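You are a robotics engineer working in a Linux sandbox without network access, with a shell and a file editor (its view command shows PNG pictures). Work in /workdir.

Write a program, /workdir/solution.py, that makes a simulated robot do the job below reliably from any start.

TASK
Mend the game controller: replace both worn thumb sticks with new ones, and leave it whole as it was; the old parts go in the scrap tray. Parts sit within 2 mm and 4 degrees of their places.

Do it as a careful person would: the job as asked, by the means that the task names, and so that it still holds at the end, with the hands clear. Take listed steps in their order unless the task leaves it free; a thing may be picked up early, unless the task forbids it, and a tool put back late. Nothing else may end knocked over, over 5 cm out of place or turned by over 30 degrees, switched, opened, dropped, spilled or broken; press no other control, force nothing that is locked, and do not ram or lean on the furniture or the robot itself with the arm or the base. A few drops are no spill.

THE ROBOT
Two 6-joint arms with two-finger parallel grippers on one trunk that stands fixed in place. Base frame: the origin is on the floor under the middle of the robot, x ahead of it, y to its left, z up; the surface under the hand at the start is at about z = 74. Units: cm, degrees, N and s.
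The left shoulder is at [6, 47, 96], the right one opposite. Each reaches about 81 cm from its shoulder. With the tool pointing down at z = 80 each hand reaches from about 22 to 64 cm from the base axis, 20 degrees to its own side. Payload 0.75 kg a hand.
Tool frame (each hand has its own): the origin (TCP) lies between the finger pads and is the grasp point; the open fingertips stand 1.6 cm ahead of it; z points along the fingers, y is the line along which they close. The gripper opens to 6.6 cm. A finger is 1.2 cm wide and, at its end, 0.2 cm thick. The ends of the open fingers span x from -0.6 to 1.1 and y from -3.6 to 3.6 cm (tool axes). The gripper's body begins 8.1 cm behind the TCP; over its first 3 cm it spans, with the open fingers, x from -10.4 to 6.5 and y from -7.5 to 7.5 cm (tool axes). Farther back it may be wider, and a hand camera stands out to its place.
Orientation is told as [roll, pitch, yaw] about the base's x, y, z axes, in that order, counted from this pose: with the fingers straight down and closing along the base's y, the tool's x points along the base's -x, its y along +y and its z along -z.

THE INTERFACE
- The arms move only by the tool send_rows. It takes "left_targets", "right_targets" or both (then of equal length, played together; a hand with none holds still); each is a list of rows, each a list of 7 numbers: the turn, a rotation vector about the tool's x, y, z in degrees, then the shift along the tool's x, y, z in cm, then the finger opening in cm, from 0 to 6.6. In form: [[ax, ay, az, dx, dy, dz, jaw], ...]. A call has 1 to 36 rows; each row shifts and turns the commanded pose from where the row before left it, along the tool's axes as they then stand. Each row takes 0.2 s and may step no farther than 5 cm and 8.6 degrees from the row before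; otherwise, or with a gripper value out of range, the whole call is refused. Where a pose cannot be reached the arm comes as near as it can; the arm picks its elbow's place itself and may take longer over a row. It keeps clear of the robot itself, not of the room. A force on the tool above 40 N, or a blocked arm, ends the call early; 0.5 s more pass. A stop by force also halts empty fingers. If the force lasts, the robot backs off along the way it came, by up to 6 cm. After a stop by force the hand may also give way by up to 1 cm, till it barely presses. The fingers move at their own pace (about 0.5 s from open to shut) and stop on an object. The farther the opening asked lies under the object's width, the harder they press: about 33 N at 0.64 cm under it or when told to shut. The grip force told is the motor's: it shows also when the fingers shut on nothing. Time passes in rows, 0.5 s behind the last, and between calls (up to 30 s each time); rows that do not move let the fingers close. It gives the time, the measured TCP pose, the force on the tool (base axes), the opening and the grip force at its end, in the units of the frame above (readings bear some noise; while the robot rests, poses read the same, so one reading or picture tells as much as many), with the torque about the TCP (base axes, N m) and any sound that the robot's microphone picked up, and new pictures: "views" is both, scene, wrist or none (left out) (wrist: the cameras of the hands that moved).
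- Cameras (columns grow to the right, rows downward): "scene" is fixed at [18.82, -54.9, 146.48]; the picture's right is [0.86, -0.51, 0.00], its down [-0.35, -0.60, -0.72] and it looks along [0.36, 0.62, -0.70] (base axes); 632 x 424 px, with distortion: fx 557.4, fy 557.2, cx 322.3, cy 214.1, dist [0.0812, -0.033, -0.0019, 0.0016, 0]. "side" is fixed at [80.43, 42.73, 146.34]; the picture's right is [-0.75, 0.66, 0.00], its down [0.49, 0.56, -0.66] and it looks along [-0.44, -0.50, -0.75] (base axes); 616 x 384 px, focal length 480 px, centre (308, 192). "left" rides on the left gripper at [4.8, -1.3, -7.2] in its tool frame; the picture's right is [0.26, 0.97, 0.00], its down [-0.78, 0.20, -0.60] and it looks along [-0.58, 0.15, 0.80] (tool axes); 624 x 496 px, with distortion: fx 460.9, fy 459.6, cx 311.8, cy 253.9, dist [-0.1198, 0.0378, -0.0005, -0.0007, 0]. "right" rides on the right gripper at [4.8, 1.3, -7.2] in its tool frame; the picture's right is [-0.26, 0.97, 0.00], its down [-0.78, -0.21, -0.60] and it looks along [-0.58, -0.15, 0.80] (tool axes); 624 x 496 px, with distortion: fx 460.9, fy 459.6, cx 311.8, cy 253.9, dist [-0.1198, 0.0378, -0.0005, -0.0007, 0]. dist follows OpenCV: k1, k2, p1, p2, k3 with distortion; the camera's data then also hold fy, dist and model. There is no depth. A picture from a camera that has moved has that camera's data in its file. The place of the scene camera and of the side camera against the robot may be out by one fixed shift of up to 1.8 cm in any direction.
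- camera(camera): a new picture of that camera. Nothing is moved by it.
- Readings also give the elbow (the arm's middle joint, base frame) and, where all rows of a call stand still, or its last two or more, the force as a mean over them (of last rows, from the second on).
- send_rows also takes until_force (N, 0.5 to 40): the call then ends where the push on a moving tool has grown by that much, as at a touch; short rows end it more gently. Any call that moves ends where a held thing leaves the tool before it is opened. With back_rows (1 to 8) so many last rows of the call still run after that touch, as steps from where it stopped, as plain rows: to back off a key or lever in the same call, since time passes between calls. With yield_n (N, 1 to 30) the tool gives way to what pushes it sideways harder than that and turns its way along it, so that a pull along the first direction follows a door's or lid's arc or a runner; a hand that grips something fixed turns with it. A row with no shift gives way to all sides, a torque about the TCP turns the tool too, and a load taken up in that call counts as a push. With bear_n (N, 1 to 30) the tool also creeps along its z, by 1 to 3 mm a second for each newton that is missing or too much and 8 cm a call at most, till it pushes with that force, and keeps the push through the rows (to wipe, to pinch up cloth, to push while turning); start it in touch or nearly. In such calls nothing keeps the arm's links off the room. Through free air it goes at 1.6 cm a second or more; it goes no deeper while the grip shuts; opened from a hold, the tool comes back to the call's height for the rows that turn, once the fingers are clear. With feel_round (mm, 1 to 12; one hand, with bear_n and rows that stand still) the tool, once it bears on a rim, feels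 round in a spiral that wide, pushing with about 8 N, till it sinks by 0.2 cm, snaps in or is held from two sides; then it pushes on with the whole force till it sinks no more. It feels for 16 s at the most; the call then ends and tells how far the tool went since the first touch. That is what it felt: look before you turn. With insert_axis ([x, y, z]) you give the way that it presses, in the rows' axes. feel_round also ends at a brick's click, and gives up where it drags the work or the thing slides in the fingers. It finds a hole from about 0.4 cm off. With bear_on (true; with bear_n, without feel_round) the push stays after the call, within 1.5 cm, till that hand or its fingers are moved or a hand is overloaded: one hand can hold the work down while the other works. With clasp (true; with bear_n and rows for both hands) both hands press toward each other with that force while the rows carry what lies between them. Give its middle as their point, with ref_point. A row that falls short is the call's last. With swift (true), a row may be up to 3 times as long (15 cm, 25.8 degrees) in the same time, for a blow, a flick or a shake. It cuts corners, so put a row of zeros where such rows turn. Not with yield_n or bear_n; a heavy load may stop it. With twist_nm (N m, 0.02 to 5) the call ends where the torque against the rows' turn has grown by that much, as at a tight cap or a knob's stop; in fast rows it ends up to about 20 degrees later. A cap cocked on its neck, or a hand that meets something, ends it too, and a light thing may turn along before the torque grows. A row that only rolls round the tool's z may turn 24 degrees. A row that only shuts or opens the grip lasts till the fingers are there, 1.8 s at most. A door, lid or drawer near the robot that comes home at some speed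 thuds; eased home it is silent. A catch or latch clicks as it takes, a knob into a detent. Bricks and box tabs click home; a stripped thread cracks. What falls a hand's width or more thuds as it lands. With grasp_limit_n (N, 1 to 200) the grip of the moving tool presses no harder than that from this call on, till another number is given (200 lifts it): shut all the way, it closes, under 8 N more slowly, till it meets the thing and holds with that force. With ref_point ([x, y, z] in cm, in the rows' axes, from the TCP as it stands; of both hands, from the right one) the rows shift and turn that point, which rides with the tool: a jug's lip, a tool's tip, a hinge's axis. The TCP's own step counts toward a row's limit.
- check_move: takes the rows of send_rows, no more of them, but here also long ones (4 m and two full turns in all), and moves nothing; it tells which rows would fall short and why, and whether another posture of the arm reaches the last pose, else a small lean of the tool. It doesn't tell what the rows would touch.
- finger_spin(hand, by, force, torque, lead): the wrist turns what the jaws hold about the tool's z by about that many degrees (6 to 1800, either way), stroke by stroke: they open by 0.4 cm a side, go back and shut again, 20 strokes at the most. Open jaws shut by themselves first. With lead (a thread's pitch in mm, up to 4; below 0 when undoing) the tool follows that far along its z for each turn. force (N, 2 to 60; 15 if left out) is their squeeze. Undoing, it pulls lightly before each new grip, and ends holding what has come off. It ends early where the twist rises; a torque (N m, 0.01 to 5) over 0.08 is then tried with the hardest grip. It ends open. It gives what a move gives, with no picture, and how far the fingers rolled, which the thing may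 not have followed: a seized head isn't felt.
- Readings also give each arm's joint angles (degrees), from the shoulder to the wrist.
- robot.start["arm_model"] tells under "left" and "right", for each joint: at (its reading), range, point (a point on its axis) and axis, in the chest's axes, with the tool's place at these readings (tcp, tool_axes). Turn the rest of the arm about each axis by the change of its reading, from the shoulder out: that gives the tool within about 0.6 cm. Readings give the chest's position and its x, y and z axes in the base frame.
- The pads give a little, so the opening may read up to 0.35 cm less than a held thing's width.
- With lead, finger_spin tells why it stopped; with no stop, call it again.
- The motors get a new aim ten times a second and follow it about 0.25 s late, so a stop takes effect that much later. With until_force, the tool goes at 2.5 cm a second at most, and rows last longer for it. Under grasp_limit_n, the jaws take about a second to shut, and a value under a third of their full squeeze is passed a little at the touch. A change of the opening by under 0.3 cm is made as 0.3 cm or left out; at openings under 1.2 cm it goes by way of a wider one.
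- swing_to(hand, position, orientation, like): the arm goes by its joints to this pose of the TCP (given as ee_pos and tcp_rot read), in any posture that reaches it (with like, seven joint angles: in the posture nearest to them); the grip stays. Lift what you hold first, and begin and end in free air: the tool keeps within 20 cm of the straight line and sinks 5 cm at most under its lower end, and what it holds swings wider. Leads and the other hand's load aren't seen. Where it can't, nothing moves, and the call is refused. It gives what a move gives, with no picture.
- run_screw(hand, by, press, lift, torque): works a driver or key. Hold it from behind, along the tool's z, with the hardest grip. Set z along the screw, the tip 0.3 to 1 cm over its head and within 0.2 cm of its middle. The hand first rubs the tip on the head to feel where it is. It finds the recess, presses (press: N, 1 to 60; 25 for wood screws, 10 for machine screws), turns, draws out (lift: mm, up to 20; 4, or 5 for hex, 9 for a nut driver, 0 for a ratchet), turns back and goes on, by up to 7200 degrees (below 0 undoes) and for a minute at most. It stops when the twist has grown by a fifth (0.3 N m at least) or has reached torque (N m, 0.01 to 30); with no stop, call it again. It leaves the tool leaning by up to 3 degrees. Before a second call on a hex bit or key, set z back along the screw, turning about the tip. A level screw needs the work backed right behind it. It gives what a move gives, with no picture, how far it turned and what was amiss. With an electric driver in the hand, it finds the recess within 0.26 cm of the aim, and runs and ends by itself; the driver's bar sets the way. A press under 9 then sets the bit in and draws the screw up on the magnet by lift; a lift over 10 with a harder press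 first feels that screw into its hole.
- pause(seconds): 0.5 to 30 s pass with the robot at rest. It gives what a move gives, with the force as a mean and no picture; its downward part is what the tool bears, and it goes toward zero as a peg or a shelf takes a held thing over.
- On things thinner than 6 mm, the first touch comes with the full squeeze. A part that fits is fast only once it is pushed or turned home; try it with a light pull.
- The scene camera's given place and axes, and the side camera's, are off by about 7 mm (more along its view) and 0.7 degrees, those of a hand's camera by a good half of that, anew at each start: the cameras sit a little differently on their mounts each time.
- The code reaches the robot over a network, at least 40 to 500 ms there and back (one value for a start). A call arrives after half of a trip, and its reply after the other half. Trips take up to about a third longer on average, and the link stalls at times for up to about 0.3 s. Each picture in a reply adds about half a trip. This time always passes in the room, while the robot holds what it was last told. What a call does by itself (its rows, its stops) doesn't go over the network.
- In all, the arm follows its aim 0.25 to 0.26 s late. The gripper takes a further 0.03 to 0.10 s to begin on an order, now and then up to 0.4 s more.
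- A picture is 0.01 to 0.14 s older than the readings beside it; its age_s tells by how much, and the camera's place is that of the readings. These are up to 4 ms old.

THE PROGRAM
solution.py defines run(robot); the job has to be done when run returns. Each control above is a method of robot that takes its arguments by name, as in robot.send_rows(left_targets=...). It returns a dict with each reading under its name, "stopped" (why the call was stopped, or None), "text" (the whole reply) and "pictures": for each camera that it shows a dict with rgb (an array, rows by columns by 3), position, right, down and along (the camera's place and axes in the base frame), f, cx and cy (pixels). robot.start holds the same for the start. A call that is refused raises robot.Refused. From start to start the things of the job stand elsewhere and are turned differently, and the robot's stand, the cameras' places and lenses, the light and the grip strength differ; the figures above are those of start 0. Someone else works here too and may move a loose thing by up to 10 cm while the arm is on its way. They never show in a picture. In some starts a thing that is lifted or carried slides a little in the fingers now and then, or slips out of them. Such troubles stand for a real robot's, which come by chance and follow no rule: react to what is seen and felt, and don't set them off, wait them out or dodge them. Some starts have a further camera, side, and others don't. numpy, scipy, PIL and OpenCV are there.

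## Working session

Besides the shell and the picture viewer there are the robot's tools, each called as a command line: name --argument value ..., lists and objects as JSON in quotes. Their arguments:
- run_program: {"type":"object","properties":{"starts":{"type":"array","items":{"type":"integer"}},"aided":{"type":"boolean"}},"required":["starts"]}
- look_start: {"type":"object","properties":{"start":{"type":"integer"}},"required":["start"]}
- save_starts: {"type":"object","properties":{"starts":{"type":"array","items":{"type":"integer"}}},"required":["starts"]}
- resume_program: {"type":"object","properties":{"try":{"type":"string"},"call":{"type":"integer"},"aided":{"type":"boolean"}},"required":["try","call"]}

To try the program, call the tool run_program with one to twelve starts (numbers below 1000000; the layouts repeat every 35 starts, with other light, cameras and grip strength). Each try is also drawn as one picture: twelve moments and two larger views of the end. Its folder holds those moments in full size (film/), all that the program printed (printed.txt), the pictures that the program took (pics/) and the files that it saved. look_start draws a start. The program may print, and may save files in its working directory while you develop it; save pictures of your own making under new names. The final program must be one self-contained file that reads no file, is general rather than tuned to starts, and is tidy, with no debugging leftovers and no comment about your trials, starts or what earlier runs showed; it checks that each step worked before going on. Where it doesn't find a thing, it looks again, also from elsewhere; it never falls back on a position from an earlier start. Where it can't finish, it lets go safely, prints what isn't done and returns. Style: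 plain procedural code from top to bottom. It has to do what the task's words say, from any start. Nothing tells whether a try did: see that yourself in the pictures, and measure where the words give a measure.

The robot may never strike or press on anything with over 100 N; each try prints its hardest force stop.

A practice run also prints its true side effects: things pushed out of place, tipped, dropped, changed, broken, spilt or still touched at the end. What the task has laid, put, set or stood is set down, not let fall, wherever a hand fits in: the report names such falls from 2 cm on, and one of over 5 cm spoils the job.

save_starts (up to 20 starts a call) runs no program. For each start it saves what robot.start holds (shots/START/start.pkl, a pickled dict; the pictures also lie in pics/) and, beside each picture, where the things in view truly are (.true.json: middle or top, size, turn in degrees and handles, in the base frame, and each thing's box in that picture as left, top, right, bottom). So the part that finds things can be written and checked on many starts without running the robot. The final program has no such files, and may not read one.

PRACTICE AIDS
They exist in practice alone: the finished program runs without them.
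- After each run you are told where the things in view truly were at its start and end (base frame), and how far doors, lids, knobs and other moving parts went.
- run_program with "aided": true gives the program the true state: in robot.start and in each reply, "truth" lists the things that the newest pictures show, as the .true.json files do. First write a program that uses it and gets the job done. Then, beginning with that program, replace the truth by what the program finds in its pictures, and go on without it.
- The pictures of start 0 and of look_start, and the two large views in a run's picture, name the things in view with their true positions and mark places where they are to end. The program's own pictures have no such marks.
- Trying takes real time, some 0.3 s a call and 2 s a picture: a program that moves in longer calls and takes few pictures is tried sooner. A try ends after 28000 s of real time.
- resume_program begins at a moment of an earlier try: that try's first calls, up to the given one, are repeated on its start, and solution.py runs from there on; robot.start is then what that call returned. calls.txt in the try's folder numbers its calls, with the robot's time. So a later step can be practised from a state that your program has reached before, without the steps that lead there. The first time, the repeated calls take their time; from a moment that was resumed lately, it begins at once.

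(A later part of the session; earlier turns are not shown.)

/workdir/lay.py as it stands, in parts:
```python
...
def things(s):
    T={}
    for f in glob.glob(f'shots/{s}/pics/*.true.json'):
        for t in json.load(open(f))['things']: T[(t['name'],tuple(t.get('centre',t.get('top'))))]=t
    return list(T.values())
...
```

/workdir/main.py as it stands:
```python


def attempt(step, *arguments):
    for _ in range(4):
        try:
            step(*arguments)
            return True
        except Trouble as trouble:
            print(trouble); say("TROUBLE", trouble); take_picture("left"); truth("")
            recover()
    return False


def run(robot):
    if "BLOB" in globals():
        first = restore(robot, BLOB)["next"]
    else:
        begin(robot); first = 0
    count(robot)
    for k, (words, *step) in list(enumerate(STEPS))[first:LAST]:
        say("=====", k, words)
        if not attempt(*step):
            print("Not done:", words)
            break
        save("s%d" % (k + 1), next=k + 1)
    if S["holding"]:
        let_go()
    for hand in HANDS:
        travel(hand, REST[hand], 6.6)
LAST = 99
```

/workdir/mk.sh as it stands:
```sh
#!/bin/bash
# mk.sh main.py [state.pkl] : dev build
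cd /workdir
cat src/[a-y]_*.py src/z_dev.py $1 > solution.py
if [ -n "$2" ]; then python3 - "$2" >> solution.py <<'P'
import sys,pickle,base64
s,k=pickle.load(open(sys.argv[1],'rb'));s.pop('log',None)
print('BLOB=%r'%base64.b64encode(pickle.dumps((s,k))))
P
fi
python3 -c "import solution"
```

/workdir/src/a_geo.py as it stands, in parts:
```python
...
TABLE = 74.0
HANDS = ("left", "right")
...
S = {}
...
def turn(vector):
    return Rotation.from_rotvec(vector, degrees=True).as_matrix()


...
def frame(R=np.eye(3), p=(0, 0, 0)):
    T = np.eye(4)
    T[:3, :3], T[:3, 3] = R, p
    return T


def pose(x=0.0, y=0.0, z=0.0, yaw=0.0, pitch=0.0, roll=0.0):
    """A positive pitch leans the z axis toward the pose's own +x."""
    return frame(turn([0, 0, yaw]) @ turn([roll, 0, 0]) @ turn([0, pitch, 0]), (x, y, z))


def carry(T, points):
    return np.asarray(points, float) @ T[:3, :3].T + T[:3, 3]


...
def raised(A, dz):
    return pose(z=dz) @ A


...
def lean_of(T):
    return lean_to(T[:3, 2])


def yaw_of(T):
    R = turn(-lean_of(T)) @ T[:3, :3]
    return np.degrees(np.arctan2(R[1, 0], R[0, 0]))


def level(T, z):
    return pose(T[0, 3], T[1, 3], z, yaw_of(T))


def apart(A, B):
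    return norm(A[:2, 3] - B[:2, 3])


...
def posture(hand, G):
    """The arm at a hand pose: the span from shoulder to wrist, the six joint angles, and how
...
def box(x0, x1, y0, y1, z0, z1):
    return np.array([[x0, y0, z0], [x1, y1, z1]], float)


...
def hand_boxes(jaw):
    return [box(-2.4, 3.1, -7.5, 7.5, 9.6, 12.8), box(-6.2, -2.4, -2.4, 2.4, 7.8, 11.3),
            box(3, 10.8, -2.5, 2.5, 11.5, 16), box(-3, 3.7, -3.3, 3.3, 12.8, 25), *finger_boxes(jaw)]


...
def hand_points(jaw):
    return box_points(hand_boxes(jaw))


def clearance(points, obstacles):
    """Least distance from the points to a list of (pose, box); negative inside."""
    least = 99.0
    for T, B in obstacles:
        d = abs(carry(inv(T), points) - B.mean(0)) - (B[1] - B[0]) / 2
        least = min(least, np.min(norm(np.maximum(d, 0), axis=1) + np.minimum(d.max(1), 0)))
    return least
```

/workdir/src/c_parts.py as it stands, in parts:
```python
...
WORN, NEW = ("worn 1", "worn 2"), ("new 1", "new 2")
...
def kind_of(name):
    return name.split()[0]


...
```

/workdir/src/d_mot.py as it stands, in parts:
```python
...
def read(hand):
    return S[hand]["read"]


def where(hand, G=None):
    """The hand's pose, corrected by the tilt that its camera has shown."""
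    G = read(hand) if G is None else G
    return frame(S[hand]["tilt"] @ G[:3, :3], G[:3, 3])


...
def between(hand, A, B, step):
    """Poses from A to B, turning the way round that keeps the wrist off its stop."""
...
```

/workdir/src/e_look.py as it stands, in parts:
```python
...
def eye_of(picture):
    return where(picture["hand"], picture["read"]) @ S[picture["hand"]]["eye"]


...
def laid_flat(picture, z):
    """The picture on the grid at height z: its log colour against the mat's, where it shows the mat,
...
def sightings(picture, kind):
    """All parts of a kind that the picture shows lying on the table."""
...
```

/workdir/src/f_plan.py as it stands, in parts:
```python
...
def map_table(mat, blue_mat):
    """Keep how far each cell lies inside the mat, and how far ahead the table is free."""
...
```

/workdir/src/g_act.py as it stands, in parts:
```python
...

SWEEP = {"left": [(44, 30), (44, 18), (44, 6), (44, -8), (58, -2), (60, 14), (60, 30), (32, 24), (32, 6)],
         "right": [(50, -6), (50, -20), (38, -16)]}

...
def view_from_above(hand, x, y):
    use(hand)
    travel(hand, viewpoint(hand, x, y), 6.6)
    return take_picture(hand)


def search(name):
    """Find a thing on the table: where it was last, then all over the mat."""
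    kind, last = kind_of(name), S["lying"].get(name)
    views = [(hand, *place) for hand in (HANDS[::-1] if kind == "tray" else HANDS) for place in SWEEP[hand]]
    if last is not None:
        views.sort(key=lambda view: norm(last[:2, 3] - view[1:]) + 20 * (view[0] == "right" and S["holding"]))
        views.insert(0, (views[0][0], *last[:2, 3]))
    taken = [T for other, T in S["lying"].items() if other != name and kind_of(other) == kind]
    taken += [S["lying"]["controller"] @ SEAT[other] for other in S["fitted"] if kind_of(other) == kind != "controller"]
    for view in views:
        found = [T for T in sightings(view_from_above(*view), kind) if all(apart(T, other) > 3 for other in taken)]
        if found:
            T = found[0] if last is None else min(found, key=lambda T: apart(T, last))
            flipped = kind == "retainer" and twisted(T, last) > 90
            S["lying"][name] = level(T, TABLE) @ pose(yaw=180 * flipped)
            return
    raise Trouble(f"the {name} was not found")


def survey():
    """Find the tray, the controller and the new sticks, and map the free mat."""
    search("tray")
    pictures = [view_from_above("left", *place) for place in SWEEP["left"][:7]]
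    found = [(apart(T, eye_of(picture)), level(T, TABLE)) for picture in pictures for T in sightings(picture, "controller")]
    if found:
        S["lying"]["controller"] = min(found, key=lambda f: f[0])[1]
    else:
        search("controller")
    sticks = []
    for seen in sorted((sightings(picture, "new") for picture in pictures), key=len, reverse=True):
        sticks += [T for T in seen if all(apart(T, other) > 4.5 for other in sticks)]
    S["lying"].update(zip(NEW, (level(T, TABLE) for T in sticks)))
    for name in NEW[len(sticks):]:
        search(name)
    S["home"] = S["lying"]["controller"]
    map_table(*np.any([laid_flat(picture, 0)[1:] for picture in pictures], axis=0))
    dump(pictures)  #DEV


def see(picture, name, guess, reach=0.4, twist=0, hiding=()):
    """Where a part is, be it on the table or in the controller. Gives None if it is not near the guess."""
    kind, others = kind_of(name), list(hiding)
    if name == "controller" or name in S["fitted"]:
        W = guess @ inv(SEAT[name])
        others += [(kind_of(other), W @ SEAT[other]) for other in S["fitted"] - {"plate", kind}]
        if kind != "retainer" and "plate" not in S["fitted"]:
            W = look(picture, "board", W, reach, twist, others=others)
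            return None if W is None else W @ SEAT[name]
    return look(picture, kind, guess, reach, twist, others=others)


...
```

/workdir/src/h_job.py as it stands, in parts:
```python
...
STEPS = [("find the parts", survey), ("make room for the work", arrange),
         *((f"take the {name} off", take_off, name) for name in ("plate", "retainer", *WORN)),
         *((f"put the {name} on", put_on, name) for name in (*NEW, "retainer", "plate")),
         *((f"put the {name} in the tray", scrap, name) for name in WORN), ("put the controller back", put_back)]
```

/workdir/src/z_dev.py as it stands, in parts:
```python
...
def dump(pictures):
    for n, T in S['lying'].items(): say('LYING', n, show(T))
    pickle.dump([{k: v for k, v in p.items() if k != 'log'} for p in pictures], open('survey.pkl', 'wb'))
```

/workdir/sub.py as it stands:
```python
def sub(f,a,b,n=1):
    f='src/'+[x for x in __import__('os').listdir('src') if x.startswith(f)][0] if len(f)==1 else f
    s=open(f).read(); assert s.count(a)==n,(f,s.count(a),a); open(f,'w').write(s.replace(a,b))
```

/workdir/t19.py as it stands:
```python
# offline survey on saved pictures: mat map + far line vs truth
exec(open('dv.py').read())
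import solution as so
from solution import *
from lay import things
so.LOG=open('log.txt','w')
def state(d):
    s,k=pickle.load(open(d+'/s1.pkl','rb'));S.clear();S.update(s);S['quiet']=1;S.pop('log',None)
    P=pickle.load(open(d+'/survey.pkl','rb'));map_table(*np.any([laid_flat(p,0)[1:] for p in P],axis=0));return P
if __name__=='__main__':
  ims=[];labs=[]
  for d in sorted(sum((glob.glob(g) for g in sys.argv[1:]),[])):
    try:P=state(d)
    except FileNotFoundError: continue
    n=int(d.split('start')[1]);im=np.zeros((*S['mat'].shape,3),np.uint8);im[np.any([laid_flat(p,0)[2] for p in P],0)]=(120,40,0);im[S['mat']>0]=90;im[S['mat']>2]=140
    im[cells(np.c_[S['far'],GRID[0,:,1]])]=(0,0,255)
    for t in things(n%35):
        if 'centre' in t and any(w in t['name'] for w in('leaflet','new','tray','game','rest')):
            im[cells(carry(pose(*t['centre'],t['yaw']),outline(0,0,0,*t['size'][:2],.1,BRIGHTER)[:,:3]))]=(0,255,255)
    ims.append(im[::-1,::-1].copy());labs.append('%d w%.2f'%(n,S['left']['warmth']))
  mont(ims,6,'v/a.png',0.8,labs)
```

View /workdir/v/a.png

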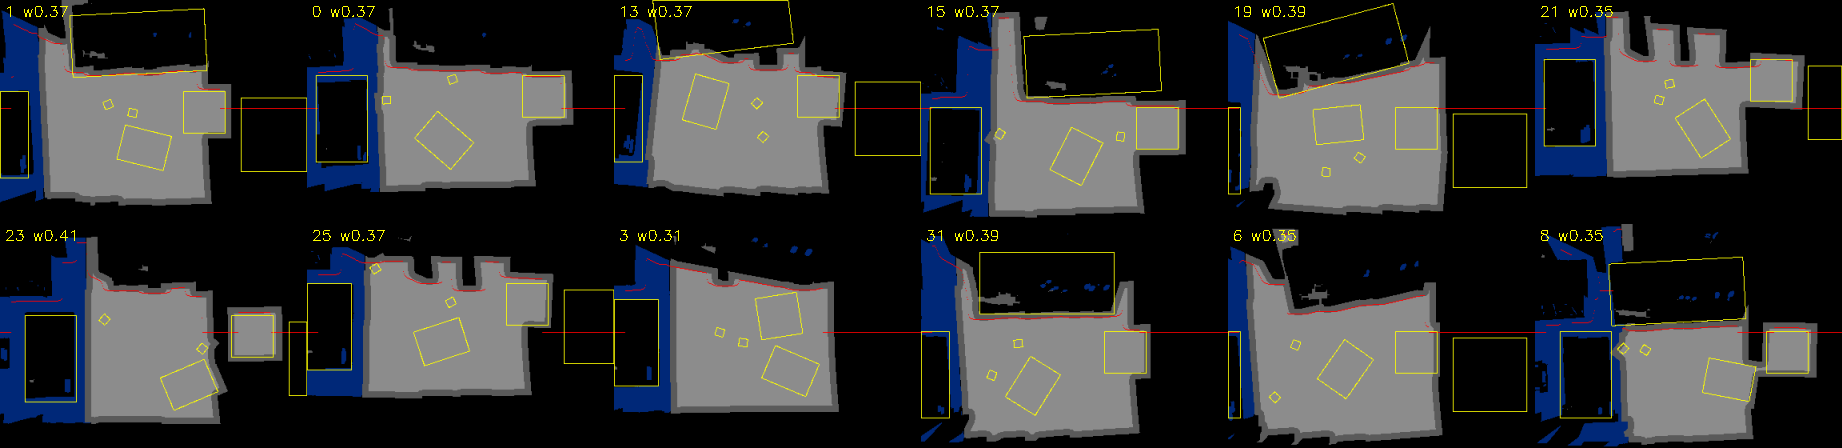

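```bash
cd /workdir && python3 - <<'E'
from sub import sub
s=open('src/g_act.py').read()
a=s.index('def survey');b=s.index('def see(')
s=s[:a]+'''def survey():
    """Find the tray, the controller and the new sticks, and map the free mat."""
    right, left = ([view_from_above(hand, *place) for place in SWEEP[hand][:7]] for hand in HANDS[::-1])
    for name, pictures in (("controller", right), ("tray", right), ("controller", left)):
        found = [(apart(T, eye_of(picture)), T) for picture in pictures for T in sightings(picture, name)]
        if found:
            S["lying"][name] = level(min(found, key=lambda f: f[0])[1], TABLE)
    sticks = []
    for seen in sorted((sightings(picture, "new") for picture in left), key=len, reverse=True):
        sticks += [T for T in seen if all(apart(T, other) > 4.5 for other in sticks)]
    S["lying"].update(zip(NEW, (level(T, TABLE) for T in sticks)))
    for name in ("controller", "tray", *NEW):
        if name not in S["lying"]:
            search(name)
    S["home"] = S["lying"]["controller"]
    map_table(*np.any([laid_flat(picture, 0)[1:] for picture in right + left], axis=0))
    dump(right + left)  #DEV


'''+s[b:]
open('src/g_act.py','w').write(s)
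sub('g','"right": [(50, -6), (50, -20), (38, -16)]','"right": [(40, -8), (55, -8), (50, -22)]')
sub('g','(44, -8), (58, -2), (60, 14), (60, 30)','(44, -8), (61, -2), (63, 14), (63, 30)')
E
cat > t20.py <<'E'
# offline dry run of the planner: t20.py [-v] run dirs
from t19 import *
import time
V='-v' in sys.argv
log=[];J={}
def slack(h,G):
    sp,a,_=posture(h,frame(S[h]['tilt'].T@G[:3,:3],G[:3,3]))
    v=dict(span=60.6-sp,j1=(-8.8-a[1])/2.5,j3=(130-abs(a[3]))/8,j4=a[4]/8,j4h=(126-a[4])/5,j5=(175-abs(a[5]))/8);k=min(v,key=v.get);return v[k],k
def put(h,G): S[h]['read']=S[h]['aim']=frame(S[h]['tilt'].T@G[:3,:3],G[:3,3])
def fmove(h,*path,step=0,touching=False):
    G=where(h)
    if not S[h].get('load') and J[h]!=3.0: J[h]=S[h]['jaw'] or J[h]
    for t in path:
        way=between(h,G,t,2)
        for G in way:
            v,k=slack(h,G);pts=carry(G,hand_points(round(J[h],1)))
            c=min((clearance(carry(inv(L),pts)@turn([-28.8,0,0]).T,[(np.eye(4),box(-19,19,0,1,0,30))]) for L in LEAF),default=9)
            o=HANDS[h=='left'];c2=clearance(pts,[(where(o),B) for B in hand_boxes(3)])
            for key,val in ((k,v),('leaf',c),('arm',c2)):
                if val<0.8 and val<WORST.get((STEP,h,key),9): WORST[STEP,h,key]=val
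        ROWS[0]+=len(way)
        if len(way)>35 and G[2,3]<90: WORST[STEP,h,'long']=len(way)
    put(h,G);return ''
def fjaw(h,j):
    S[h]['jaw']=j;J[h]=j
    if j==0: J[h]=3.0 if S['holding'] and h=='right' else GRIP[kind_of(LASTN[0])][2]
def ffind(h,n,g,*a):
    LASTN[0]=n
    if n not in S['fitted']: S['lying'][n]=g
    return g
def fsay(*a):
    if V and a[0] in('WORK','SHIFT','PARK','FIT','SCRAP'): print('     ',*[round(x,1) if isinstance(x,float) else x for x in a])
    if a[0]=='SHIFT': log.append(a[1]+':'+a[2][0])
    if a[0] in('WORK','SHIFT','PARK','FIT','SCRAP') and a[-1]<0: log.append('!%s %s %.1f'%(a[0],a[1] if a[0]!='WORK' else '',a[-1]))
def fthread(n,held): put('left',raised(where('left'),3));return held
def fpress(n,held,seat): put('left',S['lying']['controller']@seat@inv(held));return True
for k,f in dict(move=fmove,approach=lambda h,G,s:fmove(h,G),find=ffind,see=lambda p,n,g,*a,**k:g,in_hand=lambda p,h:h,take_picture=lambda h:None,pop=lambda h:0,thread_up=fthread,press_in=fpress,
    lower=lambda h:put(h,raised(where(h),-1)),set_jaw=fjaw,opening=lambda h:J[h],shove=lambda *a:'',push=lambda h:18,say=fsay,
    show=lambda T:'None' if T is None else '(%.0f %.0f y%.0f p%.0f)'%(T[0,3],T[1,3],yaw_of(T),norm(lean_of(T)))).items(): setattr(so,k,f)
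for d in sorted(sum((glob.glob(g) for g in sys.argv[1:] if g!='-v'),[]),key=lambda d:int(d.split('start')[1])):
    try:state(d)
    except FileNotFoundError: continue
    n=int(d.split('start')[1]);J.update(left=6.6,right=6.6);log.clear();WORST={};ROWS=[0];LASTN=[0];t0=time.time()
    LEAF=[pose(*t['centre'][:2],74,t['yaw'])@pose(0,-t['size'][1]/2) for t in things(n%35) if 'leaflet' in t['name']]
    LEAF=[L@frame(turn([-57.6,0,0]))@frame(turn([57.6,0,0])) for L in LEAF]
    try:
        for STEP,(w,f,*a) in enumerate(STEPS):
            if STEP: f(*a)
    except Trouble as e: log.append('TROUBLE %s'%e)
    print(n,'%.0fs'%(time.time()-t0),ROWS,*log,*['[%d %s %s %.1f]'%(k[0],k[1][0],k[2],v) for k,v in WORST.items()])
E
sed -i 's/turn(\[-28.8,0,0\]).T/turn([28.8,0,0]).T/' t20.py; ./mk.sh main.py && python3 t20.py 'runs/028_*' 'runs/027_*'
```

```text
Still running in the background as job /tmp/bash_jobs.1000/15e1e98fb3bd (pid 5770).
```

```bash
cd /workdir && kill -- -$(cat /tmp/bash_jobs.1000/15e1e98fb3bd/pid); cat /tmp/bash_jobs.1000/15e1e98fb3bd/std*; timeout 100 python3 -u -m cProfile -s tottime t20.py -v runs/027_start1 2>&1 | head -45 | cut -c1-170
```

```text
      WORK (40 6 y-101 p0) -> (40 6 y-101 p0) 1.0
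      PARK plate (42 22 y-161 p0) 1.1
      PARK retainer (40 30 y-161 p0) 1.1
      PARK worn 1 (29 12 y-101 p0) 0.7
      PARK worn 2 (26 18 y-131 p0) 1.9
      FIT new 1 (0 0 y-15 p20) 1.1
      FIT new 2 (0 0 y-0 p20) 3.0
      FIT retainer (0 0 y180 p20) 1.1
      FIT plate (0 0 y180 p20) 1.1
      SCRAP worn 1 right (0 0 y-30 p35) (51 -14 y-180 p0) 0.4
      SHIFT worn 2 left (0 0 y90 p20) (26 18 y-131 p0) -> (38 -5 y0 p0) 0.5
      SCRAP worn 2 right (0 0 y-30 p20) (47 -10 y-45 p0) 0.0
1 28s [628] worn 2:l
         13635209 function calls (13584803 primitive calls) in 30.299 seconds

   Ordered by: internal time

   ncalls  tottime  percall  cumtime  percall filename:lineno(function)
   480344    4.971    0.000    4.971    0.000 {method 'reduce' of 'numpy.ufunc' objects}
     5524    3.888    0.001   17.800    0.003 solution.py:147(clearance)
   142782    2.281    0.000    2.362    0.000 solution.py:45(carry)
   119461    1.520    0.000    3.070    0.000 _linalg.py:557(inv)
    14788    1.382    0.000    6.822    0.000 solution.py:98(posture)
   190604    1.334    0.000    3.195    0.000 _linalg.py:2623(norm)
    57474    1.246    0.000    4.069    0.000 numeric.py:1556(cross)
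    70200    1.020    0.000    1.020    0.000 solution.py:26(turn)
   344865    1.002    0.000    1.524    0.000 numeric.py:1420(normalize_axis_tuple)
    44398    0.943    0.000    1.241    0.000 _index_tricks_impl.py:344(__getitem__)
   118715    0.798    0.000    1.797    0.000 _methods.py:117(_mean)
   172422    0.681    0.000    2.523    0.000 numeric.py:1482(moveaxis)
   118715    0.416    0.000    0.508    0.000 _methods.py:75(_count_reduce_items)
   121229    0.357    0.000    0.826    0.000 fromnumeric.py:69(_wrapreduction)
  1032743    0.301    0.000    0.301    0.000 {built-in method builtins.isinstance}
   132040    0.268    0.000    0.268    0.000 {built-in method builtins.abs}
   121221    0.254    0.000    1.079    0.000 fromnumeric.py:3190(min)
   238999    0.224    0.000    0.224    0.000 {method 'astype' of 'numpy.ndarray' objects}
   119488    0.215    0.000    0.419    0.000 _linalg.py:207(_commonType)
1311289/1309976    0.209    0.000    0.209    0.000 {built-in method builtins.len}
     3676    0.203    0.000    0.414    0.000 solution.py:635(cells)
      490    0.198    0.000    6.409    0.013 solution.py:420(between)
   241706    0.191    0.000    0.191    0.000 {built-in method numpy.array}
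   567840    0.191    0.000    0.191    0.000 {built-in method numpy.asarray}
   859041    0.187    0.000    0.187    0.000 {built-in method builtins.issubclass}
   689730    0.174    0.000    0.256    0.000 numeric.py:1469(<genexpr>)
   636885    0.168    0.000    0.168    0.000 {built-in method numpy.lib.array_utils.normalize_axis_index}
```

```bash
cd /workdir && cat mk.sh main.py && wc -l src/*.py && cat src/a_geo.py
```

```text
#!/bin/bash
# mk.sh main.py [state.pkl] : dev build
cd /workdir
cat src/[a-y]_*.py src/z_dev.py $1 > solution.py
if [ -n "$2" ]; then python3 - "$2" >> solution.py <<'P'
import sys,pickle,base64
s,k=pickle.load(open(sys.argv[1],'rb'));s.pop('log',None)
print('BLOB=%r'%base64.b64encode(pickle.dumps((s,k))))
P
fi
python3 -c "import solution"


def attempt(step, *arguments):
    for _ in range(4):
        try:
            step(*arguments)
            return True
        except Trouble as trouble:
            print(trouble); say("TROUBLE", trouble); take_picture("left"); truth("")
            recover()
    return False


def run(robot):
    if "BLOB" in globals():
        first = restore(robot, BLOB)["next"]
    else:
        begin(robot); first = 0
    count(robot)
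    for k, (words, *step) in list(enumerate(STEPS))[first:LAST]:
        say("=====", k, words)
        if not attempt(*step):
            print("Not done:", words)
            break
        save("s%d" % (k + 1), next=k + 1)
    if S["holding"]:
        let_go()
    for hand in HANDS:
        travel(hand, REST[hand], 6.6)
LAST = 99
  153 src/a_geo.py
  153 src/b_vis.py
   78 src/c_parts.py
  148 src/d_mot.py
  104 src/e_look.py
  129 src/f_plan.py
  259 src/g_act.py
  253 src/h_job.py
   42 src/z_dev.py
 1319 total
"""Replace both thumb sticks of the game controller.

The left hand works while the right hand holds the controller by a handle. Every part is
found by fitting its edges in the hand cameras. A hand's pose is that of the point between
its fingertips, with z up along the hand and y along the closing line. Units: cm, degrees, N.
"""
from functools import cache

import cv2
import numpy as np
from numpy.linalg import inv, norm
from scipy.spatial.transform import Rotation

TABLE = 74.0
HANDS = ("left", "right")
SHOULDER = {"left": np.array([6.0, 47, 96]), "right": np.array([6.0, -47, 96])}
S = {}


class Trouble(Exception):
    """A step could not be done."""


# ---------------------------------------------------------------- geometry

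def turn(vector):
    return Rotation.from_rotvec(vector, degrees=True).as_matrix()


def rotvec(R):
    return Rotation.from_matrix(R[:3, :3]).as_rotvec(degrees=True)


def frame(R=np.eye(3), p=(0, 0, 0)):
    T = np.eye(4)
    T[:3, :3], T[:3, 3] = R, p
    return T


def pose(x=0.0, y=0.0, z=0.0, yaw=0.0, pitch=0.0, roll=0.0):
    """A positive pitch leans the z axis toward the pose's own +x."""
    return frame(turn([0, 0, yaw]) @ turn([roll, 0, 0]) @ turn([0, pitch, 0]), (x, y, z))


def carry(T, points):
    return np.asarray(points, float) @ T[:3, :3].T + T[:3, 3]


def gap(A, B):
    """Turn and shift from A to B, in base axes."""
    return np.r_[rotvec(B[:3, :3] @ A[:3, :3].T), B[:3, 3] - A[:3, 3]]


def moved(A, d):
    return frame(turn(d[:3]) @ A[:3, :3], A[:3, 3] + d[3:])


def raised(A, dz):
    return pose(z=dz) @ A


def wrap(angle):
    return (angle + 180) % 360 - 180


def lean_to(v):
    """The level rotation vector that takes the vertical to v."""
    axis = np.cross([0, 0, 1], v)
    return axis / max(norm(axis), 1e-9) * np.degrees(np.arctan2(norm(axis), v[2]))


def lean_of(T):
    return lean_to(T[:3, 2])


def yaw_of(T):
    R = turn(-lean_of(T)) @ T[:3, :3]
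    return np.degrees(np.arctan2(R[1, 0], R[0, 0]))


def level(T, z):
    return pose(T[0, 3], T[1, 3], z, yaw_of(T))


def apart(A, B):
    return norm(A[:2, 3] - B[:2, 3])


def twisted(A, B):
    return abs(wrap(yaw_of(A) - yaw_of(B)))


TIP = frame(np.diag([-1.0, 1, -1]), (0.36, 0, 1.55))


# ---------------------------------------------------------------- reach and room

def posture(hand, G):
    """The arm at a hand pose: the span from shoulder to wrist, the six joint angles, and how
    the hand turns and shifts for one degree of each joint."""
    v = carry(G, (0.36, 0, 21.55)) - SHOULDER[hand]
    span = norm(v)
    up, out = np.array([0, 0, 1.0]), np.r_[v[:2], 0] / norm(v[:2])
    side = np.cross(up, out)
    upper, fore = 30.6, 30.0
    rise = np.arccos(min((span ** 2 + upper ** 2 - fore ** 2) / (2 * span * upper), 1)) + np.arcsin(v[2] / span)
    elbow = upper * (np.cos(rise) * out + np.sin(rise) * up)
    forearm = (v - elbow) / norm(v - elbow)
    R = np.c_[np.cross(side, forearm), side, forearm].T @ G[:3, :3] @ TIP[:3, :3]
    roll = np.arctan2(R[1, 2], R[0, 2])
    R = turn([0, 0, -np.degrees(roll)]) @ R
    angles = np.degrees([np.arctan2(v[1], v[0]), -rise, rise - np.arcsin(forearm[2]),
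                         roll, np.arctan2(R[0, 2], R[2, 2]), np.arctan2(R[1, 0], R[1, 1])])
    axes = np.array([up, side, side, forearm, turn(forearm * angles[3]) @ side, -G[:3, 2]])
    levers = G[:3, 3] - SHOULDER[hand] - [0 * v, 0 * v, elbow, v, v, v]
    return span, angles, np.c_[axes, np.radians(np.cross(axes, levers))].T


def box(x0, x1, y0, y1, z0, z1):
    return np.array([[x0, y0, z0], [x1, y1, z1]], float)


def finger_boxes(jaw):
    boxes = []
    cuts = (-0.05, 0.4, 0.9, 1.5, 2.2, 3.2, 4.5, 6.5, 9.6)
    for z0, z1 in zip(cuts, cuts[1:]):
        half, inner, outer = min(0.5 + 0.34 * z1, 3), jaw / 2 + 0.09 * min(z0, 5), jaw / 2 + 0.22 + 0.4 * z1
        boxes += [box(-half, half, inner, outer, z0, z1), box(-half, half, -outer, -inner, z0, z1)]
    return boxes


def hand_boxes(jaw):
    return [box(-2.4, 3.1, -7.5, 7.5, 9.6, 12.8), box(-6.2, -2.4, -2.4, 2.4, 7.8, 11.3),
            box(3, 10.8, -2.5, 2.5, 11.5, 16), box(-3, 3.7, -3.3, 3.3, 12.8, 25), *finger_boxes(jaw)]


def box_points(boxes, step=2.0):
    grids = [np.meshgrid(*[np.linspace(a, b, int((b - a) / step) + 2) for a, b in B.T]) for B in boxes]
    return np.concatenate([np.stack(g, -1).reshape(-1, 3) for g in grids])


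@cache
def hand_points(jaw):
    return box_points(hand_boxes(jaw))


def clearance(points, obstacles):
    """Least distance from the points to a list of (pose, box); negative inside."""
    least = 99.0
    for T, B in obstacles:
        d = abs(carry(inv(T), points) - B.mean(0)) - (B[1] - B[0]) / 2
        least = min(least, np.min(norm(np.maximum(d, 0), axis=1) + np.minimum(d.max(1), 0)))
    return least
```

```bash
cd /workdir && cat src/c_parts.py src/d_mot.py
```

```text
# ---------------------------------------------------------------- the parts
# Each part's origin is the middle of its underside. The controller's is under the middle of
# its faceplate, with x toward the four buttons and y away from the handles.

SEAT = {"controller": pose(), "plate": pose(z=1.4), "retainer": pose(0, -0.3, 1.33),
        "worn 1": pose(2.3, -0.3, 1.42), "worn 2": pose(-2.3, -0.3, 1.42),
        "new 1": pose(2.3, -0.3, 1.42), "new 2": pose(-2.3, -0.3, 1.42)}
WORN, NEW = ("worn 1", "worn 2"), ("new 1", "new 2")
DIAMOND = ((0.8, 0), (-0.8, 0), (0, 0.8), (0, -0.8))


def plate_edges(z):
    cross = np.r_[outline(-5.295, 0.2, z + 0.1, 2, 0.69, 0.1, BRIGHTER), outline(-5.295, 0.2, z + 0.1, 0.69, 2, 0.1, BRIGHTER)]
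    return np.concatenate([
        outline(0, 0, z, 14, 5.42, 1.625, (0, 0, -1)),
        cross[abs(cross[:, :2] - (-5.295, 0.2)).max(1) > 0.45],
        *(circle(x, -0.295, z, 1.135, BRIGHTER) for x in (-2.3, 2.3)),
        *(circle(5.28 + x, 0.19 + y, z + 0.12, 0.39, BRIGHTER) for x, y in DIAMOND),
        *(outline(x, 1.673, z + 0.05, 0.78, 0.327, 0.16, BRIGHTER) for x in (-0.8, 0.8))])


def board_edges():
    return np.concatenate([
        outline(0, 0, 1.373, 13.46, 4.89, 1.35, (0.6, -1, 0.4)),
        outline(0, 1.688, 1.374, 0.99, 0.99, 0.02, (-0.6, 1, -0.4)),
        *(circle(end + x, 0.197 + y, 1.3, 0.315, (-1, 0, 0), step=0.15) for end in (-5.29, 5.29) for x, y in DIAMOND)])


def retainer_edges():
    return np.concatenate([
        outline(0, 0, 0.8, 8.37, 3.735, 0.245, (-1, 0, 0.4)),
        *(outline(x, 0, 0.8, 1.99, 1.99, 0.3, (1, 0, -0.3)) for x in (-2.3, 2.3))])


def stick_edges(against_mat, side_wall):
    return np.concatenate([
        outline(0, 0, 0.5, 2.61, 2.41, 0.22, against_mat, -1, 0.1), outline(0, 0, 0.5, 2.61, 2.41, 0.22, side_wall, 1, 0.1),
        outline(0, 0, 0, 2.61, 2.41, 0.22, against_mat, 1, 0.1),
        circle(0, 0, 2.39, 0.92, against_mat, -1, 0.1), circle(0, 0, 2.07, 0.92, side_wall, 1, 0.1)])


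def cap_edges(colour):
    return np.concatenate([np.r_[circle(x, -0.3, 3.79, 0.92, colour, -1, 0.1), circle(x, -0.3, 3.47, 0.92, -BRIGHTER, 1, 0.1)]
                           for x in (-2.3, 2.3)])


def tray_edges():
    return np.r_[outline(0, 0, 2.8, 13, 13, 1, (-1, 1, 0), -1), outline(0, 0, 0, 13, 13, 1, (-1, 1, 0), 1)]


def kind_of(name):
    return name.split()[0]


EDGES = {"controller": plate_edges(2.5), "board": board_edges(), "plate": plate_edges(1.1), "retainer": retainer_edges(),
         "new": stick_edges((0.5, 0.5, -1), (0, 0, -1)), "worn": stick_edges((1, 0, -1), (0, 0, -1)), "tray": tray_edges(),
         "caps on plate": cap_edges((-1.5, 0, 1.5)), "caps on retainer": cap_edges((1, 0, -1))}
KNOB = [box(-0.9, 0.9, -0.6, 0.6, 2.1, 2.39), box(-0.6, 0.6, -0.9, 0.9, 2.1, 2.39), box(-0.7, 0.7, -0.7, 0.7, 0.55, 1.3)]
STICK = [box(-1.3, 1.3, -1.2, 1.2, 0, 0.5), *KNOB]
OWN = {"new": KNOB, "worn": KNOB}
SOLID = {"plate": [box(-7, 7, -2.7, 2.7, 0, 1.1)], "retainer": [box(-4.2, 4.2, -1.9, 1.9, 0, 0.8)], "new": STICK, "worn": STICK,
         "controller": [box(-7, 7, -2.7, 3.1, 0, 2.6), box(-7.4, -3.6, -7.9, -2.7, 0, 2.2), box(3.6, 7.4, -7.9, -2.7, 0, 2.2),
                        box(-3.3, 3.3, -1.3, 0.7, 2.6, 3.8)],
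         "tray": [box(-6.5, 6.5, -6.5, 6.5, -1, 0), box(-6.5, -6.1, -6.5, 6.5, 0, 2.8), box(6.1, 6.5, -6.5, 6.5, 0, 2.8),
                  box(-6.5, 6.5, -6.5, -6.1, 0, 2.8), box(-6.5, 6.5, 6.1, 6.5, 0, 2.8)]}

# The fingertips' height on a part, the opening to come with, and the opening once it is gripped.
GRIP = {"controller": (0.6, 6.6, 5.37), "plate": (0.5, 6.6, 5.32), "retainer": (0.35, 5.0, 3.61),
        "new": (0.85, 4.2, 1.69), "worn": (0.85, 4.2, 1.69)}
HOLD = pose(5.7, -5, 1.0, 105, -40, 10)

# How a part stands out from the mat: colour weights, the height of that colour, its least and
# greatest extent, and the turns that its outline leaves open.
PATCH = {"controller": ((0, 0, 1), 2.5, (4.5, 12), (7, 16), (0, 180)), "plate": ((0, 0, 1), 1.1, (4.5, 12), (7, 16), (0, 180)),
         "retainer": ((0.5, 0, -0.5), 0.8, (3, 7), (5, 10), (0,)), "tray": ((0.5, -0.5, 0), 2, (11, 11), (16, 16), (0,)),
         "new": ((0, -0.7, 0.7), 1, (1.6, 1.6), (3.8, 5), (0, 90)), "worn": ((-0.6, 0, 0), 0.5, (1.8, 2), (3.8, 5), (0, 90))}


# ---------------------------------------------------------------- moving
# A joint rests off its aim by a steady sag, and sticks until the aim has crossed its play. Each
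# row's aim leads by both, so that the hand moves straight. Both are learnt from the readings.

PLAY = np.array([0.22, 0.8, 0.42, 0.25, 0.2, 0.25])
STIFFNESS = np.array([430.0, 430, 430, 110, 110, 110])


def note(reply):
    S["reply"] = reply
    for hand in HANDS:
        R = Rotation.from_euler("xyz", reply[hand + "_tcp_rot"], degrees=True).as_matrix()
        S[hand]["read"] = frame(R @ TIP[:3, :3], reply[hand + "_ee_pos"]) @ TIP


def read(hand):
    return S[hand]["read"]


def where(hand, G=None):
    """The hand's pose, corrected by the tilt that its camera has shown."""
    G = read(hand) if G is None else G
    return frame(S[hand]["tilt"] @ G[:3, :3], G[:3, 3])


def opening(hand):
    return S["reply"][hand + "_gripper_width"]


def push(hand):
    return S["reply"][hand + "_contact_force"][2]


def between(hand, A, B, step):
    """Poses from A to B, turning the way round that keeps the wrist off its stop."""
    first, last = (turn([0, 0, -yaw_of(T)]) @ lean_of(T) for T in (A, B))
    paths = []
    for extra in (0, -360, 360):
        yaw = wrap(yaw_of(B) - yaw_of(A)) + extra
        n = int(max(norm(B[:3, 3] - A[:3, 3]) / step, (abs(yaw) + norm(last - first)) / 6)) + 1
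        paths.append([frame(turn([0, 0, yaw_of(A) + t * yaw]) @ turn(first + t * (last - first)),
                            A[:3, 3] + t * (B[:3, 3] - A[:3, 3])) for t in np.arange(1, n + 1) / n])
        spins = [posture(hand, G)[1][5] for G in [A, *paths[-1]]]
        if abs(np.diff(spins)).max() < 270:
            return paths[-1]
    return paths[0]


def send(hand, aims, **options):
    """Play rows through the aims. Gives what was heard."""
    arm, rows, heard = S[hand], [], ""
    for aim in aims:
        d = gap(arm["aim"], aim)
        n = int(max(norm(d[:3]) / 8, norm(d[3:]) / 4)) + 1
        for k in range(n):
            after = moved(arm["aim"], d / n)
            row = TIP @ inv(arm["aim"]) @ after @ inv(TIP)
            rows.append([*map(float, rotvec(row)), *map(float, row[:3, 3]), arm["jaw"]])
            arm["aim"] = after
    for k in range(0, len(rows), 36):
        reply = S["robot"].send_rows(**{hand + "_targets": rows[k:k + 36]}, **options)
        note(reply)
        heard += "".join(line for line in reply["text"].splitlines() if "heard" in line)
        trace(hand, reply)  #DEV
        if "feel_round" not in options and (reply["stopped"] or "out of reach" in reply["text"]):
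            for h in HANDS if reply["stopped"] else [hand]:
                S[h]["aim"] = read(h)
            return heard + " stopped"
    return heard


def bend(hand, G, force):
    """How far the aim must lead the hand for it to push down with this force."""
    twists = posture(hand, G)[2]
    return twists @ (np.degrees(twists[5]) * -force / STIFFNESS)


def move(hand, *path, step=2.5, touching=False):
    """Take the hand along a path of poses. Gives what was heard."""
    arm = S[hand]
    G = read(hand)
    angles, side, aims = posture(hand, G)[1], arm["side"], []
    for target in path:
        for G in between(hand, G, frame(arm["tilt"].T @ target[:3, :3], target[:3, 3]), step):
            before = angles
            _, angles, twists = posture(hand, G)
            side = np.clip(side + wrap(angles - before) / 0.08, -1, 1)
            aims.append(moved(G, twists @ (arm["sag"] + arm["play"] * side)))
        aims.append(aims[-1])
    heard = send(hand, aims)
    arm["side"], arm["miss"] = side, np.zeros(6)
    if not touching and "stopped" not in heard:
        lead = arm["sag"] + arm["play"] * side
        if arm.pop("lost", False) or norm(G[:3, 3] - read(hand)[:3, 3]) > 0.9:
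            arm["aim"] = moved(read(hand), twists @ lead)
        error = wrap(posture(hand, arm["aim"])[1] - posture(hand, read(hand))[1]) - lead
        error = np.clip(error, -1, 1) * (abs(side) == 1)
        arm["sag"] = np.clip(arm["sag"] + 0.4 * error, -2.5, 2.5)
        arm["play"] = np.clip(arm["play"] + 0.15 * error * side, 0.3 * PLAY, 1.8 * PLAY)
    report(hand, path[-1], heard)  #DEV
    return heard


def approach(hand, G, stroke):
    """Come to G from below (stroke > 0) or above. Every joint ends sliding the same way each
    time, so the end place repeats to half a millimetre, and its miss is led the next time."""
    arm = S[hand]
    goal = frame(arm["tilt"].T @ G[:3, :3], G[:3, 3])
    twists = posture(hand, goal)[2]
    back = np.linalg.lstsq(twists, [0, 0, 0, 0, 0, stroke], rcond=0.02)[0]
    arm["side"] = np.where(back < -0.05, -1, 1)
    back, play = arm["side"] * np.maximum(abs(back), 0.4), arm["side"] * arm["play"]
    leads = [-back - play] * 3 + [play - back * t for t in (1, 0.75, 0.5, 0.25, 0, 0)]
    heard = send(hand, [moved(goal, arm["miss"] + twists @ (arm["sag"] + lead)) for lead in leads])
    arm["miss"] = arm["miss"] + [0.2, 0.2, 0.4, 0.5, 0.5, 0.5] * np.clip(gap(where(hand), G), -0.5, 0.5)
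    report(hand, G, heard)  #DEV
    return heard


def slide(hand, dz):
    """Go on up or down from the present aim."""
    n = int(abs(dz) / 0.4) + 1
    return send(hand, [raised(S[hand]["aim"], dz * min(k / n, 1)) for k in range(1, n + 2)])


def shove(hand, force):
    """Add to the hand's downward push."""
    A, d = S[hand]["aim"], bend(hand, read(hand), force)
    return send(hand, [moved(A, d * k / 3) for k in (1, 2, 3, 3)])


def feel(force, width):
    """The left hand bears on its part and feels round for the opening. That moves its aim, and may
    end the other hand's push, so the aims are then reckoned anew from the readings."""
    axis = -TIP[:3, :3] @ where("left")[2, :3]
    before = push("right")
    heard = send("left", [S["left"]["aim"]] * 4, bear_n=force, feel_round=width, insert_axis=axis.tolist())
    for hand in HANDS if push("right") < before - 8 else ["left"]:
        G = read(hand)
        S[hand].update(aim=moved(G, posture(hand, G)[2] @ S[hand]["sag"] + bend(hand, G, push(hand))), lost=True)
    return heard


def set_jaw(hand, jaw, **options):
    S[hand]["jaw"] = jaw
    return send(hand, [S[hand]["aim"]] * 3, **options)
```

```bash
cd /workdir && cat src/f_plan.py
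```

```text
# ---------------------------------------------------------------- planning
# S["lying"] holds the poses of the things on the table, S["fitted"] the names of the parts in
# the controller, S["mat"] where the table has been seen free. An ease of zero or more is good.

REST = {"left": pose(34, 35, TABLE + 25, 80, 20), "right": pose(34, -35, TABLE + 25, -80, 20)}


def solids_of(name, T):
    return [(T, B) for B in SOLID[kind_of(name)]]


def solids(*without):
    return [solid for name, T in S["lying"].items() if name not in without for solid in solids_of(name, T)]


def holder(W):
    return [(W @ HOLD, B) for B in hand_boxes(3.0)]


def depth(mask):
    """How far each cell lies inside the mask, small holes aside."""
    mask = cv2.morphologyEx(mask.astype(np.uint8), cv2.MORPH_CLOSE, np.ones((7, 7)))
    return cv2.distanceTransform(np.pad(mask, 1), cv2.DIST_L2, 5)[1:-1, 1:-1] * CELL


def map_table(mat, blue_mat):
    """Keep how far each cell lies inside the mat, and how far ahead the table is free."""
    for name, T in S["lying"].items():
        points = carry(inv(T), GRID)[..., :2]
        for B in SOLID[kind_of(name)]:
            mat = mat | np.all((points > B[0, :2] - 2) & (points < B[1, :2] + 2), axis=2)
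    S["mat"] = depth(mat)
    far = np.max(GRID[..., 0] * (depth(mat | blue_mat) > 1.5), axis=0, initial=50)
    S["far"] = cv2.erode(far[None], np.ones((1, 17)))[0]


def ease(hand, G, jaw, obstacles, margin=2.5):
    """The least of a hand pose's margins: to the arm's limits and the trunk, to the obstacles, and
    to whatever stands leaning back beyond the free table."""
    span, angles, _ = posture(hand, frame(S[hand]["tilt"].T @ G[:3, :3], G[:3, 3]))
    least = min(60.6 - span, (-9 - angles[1]) / 2.5, (120 - abs(angles[3])) / 8, (angles[4] - 2) / 8, (126 - angles[4]) / 5,
                (175 - abs(angles[5])) / 8, carry(G, (0, 0, 21.55))[0] - 14.5) - margin
    if least < -2:
        return least
    points = carry(G, hand_points(jaw))
    ahead = np.min(S["far"][cells(points)[1]] + 0.5 * (points[:, 2] - TABLE) - points[:, 0])
    return min(least, ahead, clearance(points, obstacles) - 0.5)


def choose(options, score):
    """An early option that scores well, else the first that scores zero, else the best. Gives its score too."""
    best = None, -99
    for n, option in enumerate(options):
        value = score(option)
        if value > best[1] + 0.1:
            best = option, value
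        if best[1] >= max(0, 1 - n / 150):
            break
    return best


def free_spots(name, near, yaws, obstacles, hands=("left",)):
    """Poses within the hands' reach where a part has mat and room around it, the nearest first."""
    points = box_points(SOLID[kind_of(name)], 1.5)
    places = GRID[::6, ::6, :2][S["mat"][::6, ::6] > 3]
    for hand in hands:
        places = places[norm(places - SHOULDER[hand][:2], axis=1) < 64]
    for x, y in places[np.argsort(norm(places - near[:2, 3], axis=1))]:
        for yaw in yaws:
            T = pose(x, y, near[2, 3], yaw)
            placed = carry(T, points)
            if S["mat"][cells(placed)].min() > 2 and clearance(placed, obstacles) > 2.5:
                yield T


def fitting_grip(name, twist=0):
    return pose(0, 0, GRIP[kind_of(name)][0], 180 + twist, 20)


def carrying_grips(name):
    z = GRIP[kind_of(name)][0]
    if name in WORN + NEW:
        return [pose(0, 0, z + (pitch - 20) / 100, yaw, pitch) for pitch in (20, 35) for yaw in range(0, 360, 30)]
    return [pose(0, 0, z, yaw, pitch) for pitch in (20, 35, 0, -20) for yaw in (180, 0)]


def carrying_ease(hand, name, grip, A, B, obstacles):
    """The ease of taking a part from A to B in one grip. Leaving a seat or coming to one counts as easy."""
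    jaw = GRIP[kind_of(name)][1]
    least = ease(hand, B @ grip, jaw, obstacles)
    if least < -2:
        return least
    way = between(hand, raised(A @ grip, 4), raised(B @ grip, 4), 3)
    return min(least, 27 - len(way), ease(hand, A @ grip, jaw, obstacles), *(ease(hand, G, jaw, obstacles) for G in way[::3]))


def plan_shift(name, spots):
    """A hand, a grip and one of the spots to carry a lying part to, and their ease."""
    T, around = S["lying"][name], solids(name)
    obstacles = {"left": around + (holder(S["lying"]["controller"]) if S["holding"] else []), "right": around}
    takes = [(hand, grip) for hand in HANDS for grip in carrying_grips(name)]
    values = np.array([ease(hand, T @ grip, GRIP[kind_of(name)][1], obstacles[hand]) for hand, grip in takes])
    takes = [take for take, value in zip(takes, values) if value >= min(0, values.max() - 0.5)]
    return choose(((hand, grip, spot) for spot in spots for hand, grip in takes),
                  lambda o: carrying_ease(o[0], name, o[1], T, o[2], obstacles[o[0]]) - min(0, values.max() - 0.5))


def plan_fitting(name, T, W):
    """A grip on a part at T and the seat to press it into, and their ease. A stick fits either way round."""
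    turns = [(twist, flip) for twist in (0, -15, 15, -30) for flip in (0, 180)] if name in NEW else [(0, 0)]
    options = [(fitting_grip(name, twist + flip), SEAT[name] @ pose(yaw=flip)) for twist, flip in turns]
    obstacles = solids(name, "controller") + holder(W)
    return choose(options, lambda o: carrying_ease("left", name, o[0], T, W @ o[1], obstacles))


def work_ease(W):
    """The ease of holding the controller at W and working on it."""
    obstacles = solids("controller", *NEW)
    return min(ease("right", W @ HOLD, 5.5, obstacles, 3), (20 - abs(wrap(yaw_of(W) + 100))) / 10,
               *(ease("left", W @ SEAT[name] @ fitting_grip(name), 6.6, obstacles, 4.5) for name in WORN))


def plan_work():
    """Where the controller is to lie for the work."""
    W = S["lying"]["controller"]
    spots = free_spots("controller", W, (-102, -110, -92), solids("controller", *NEW))
    return W if work_ease(W) >= 0 else choose(spots, work_ease)[0]
```

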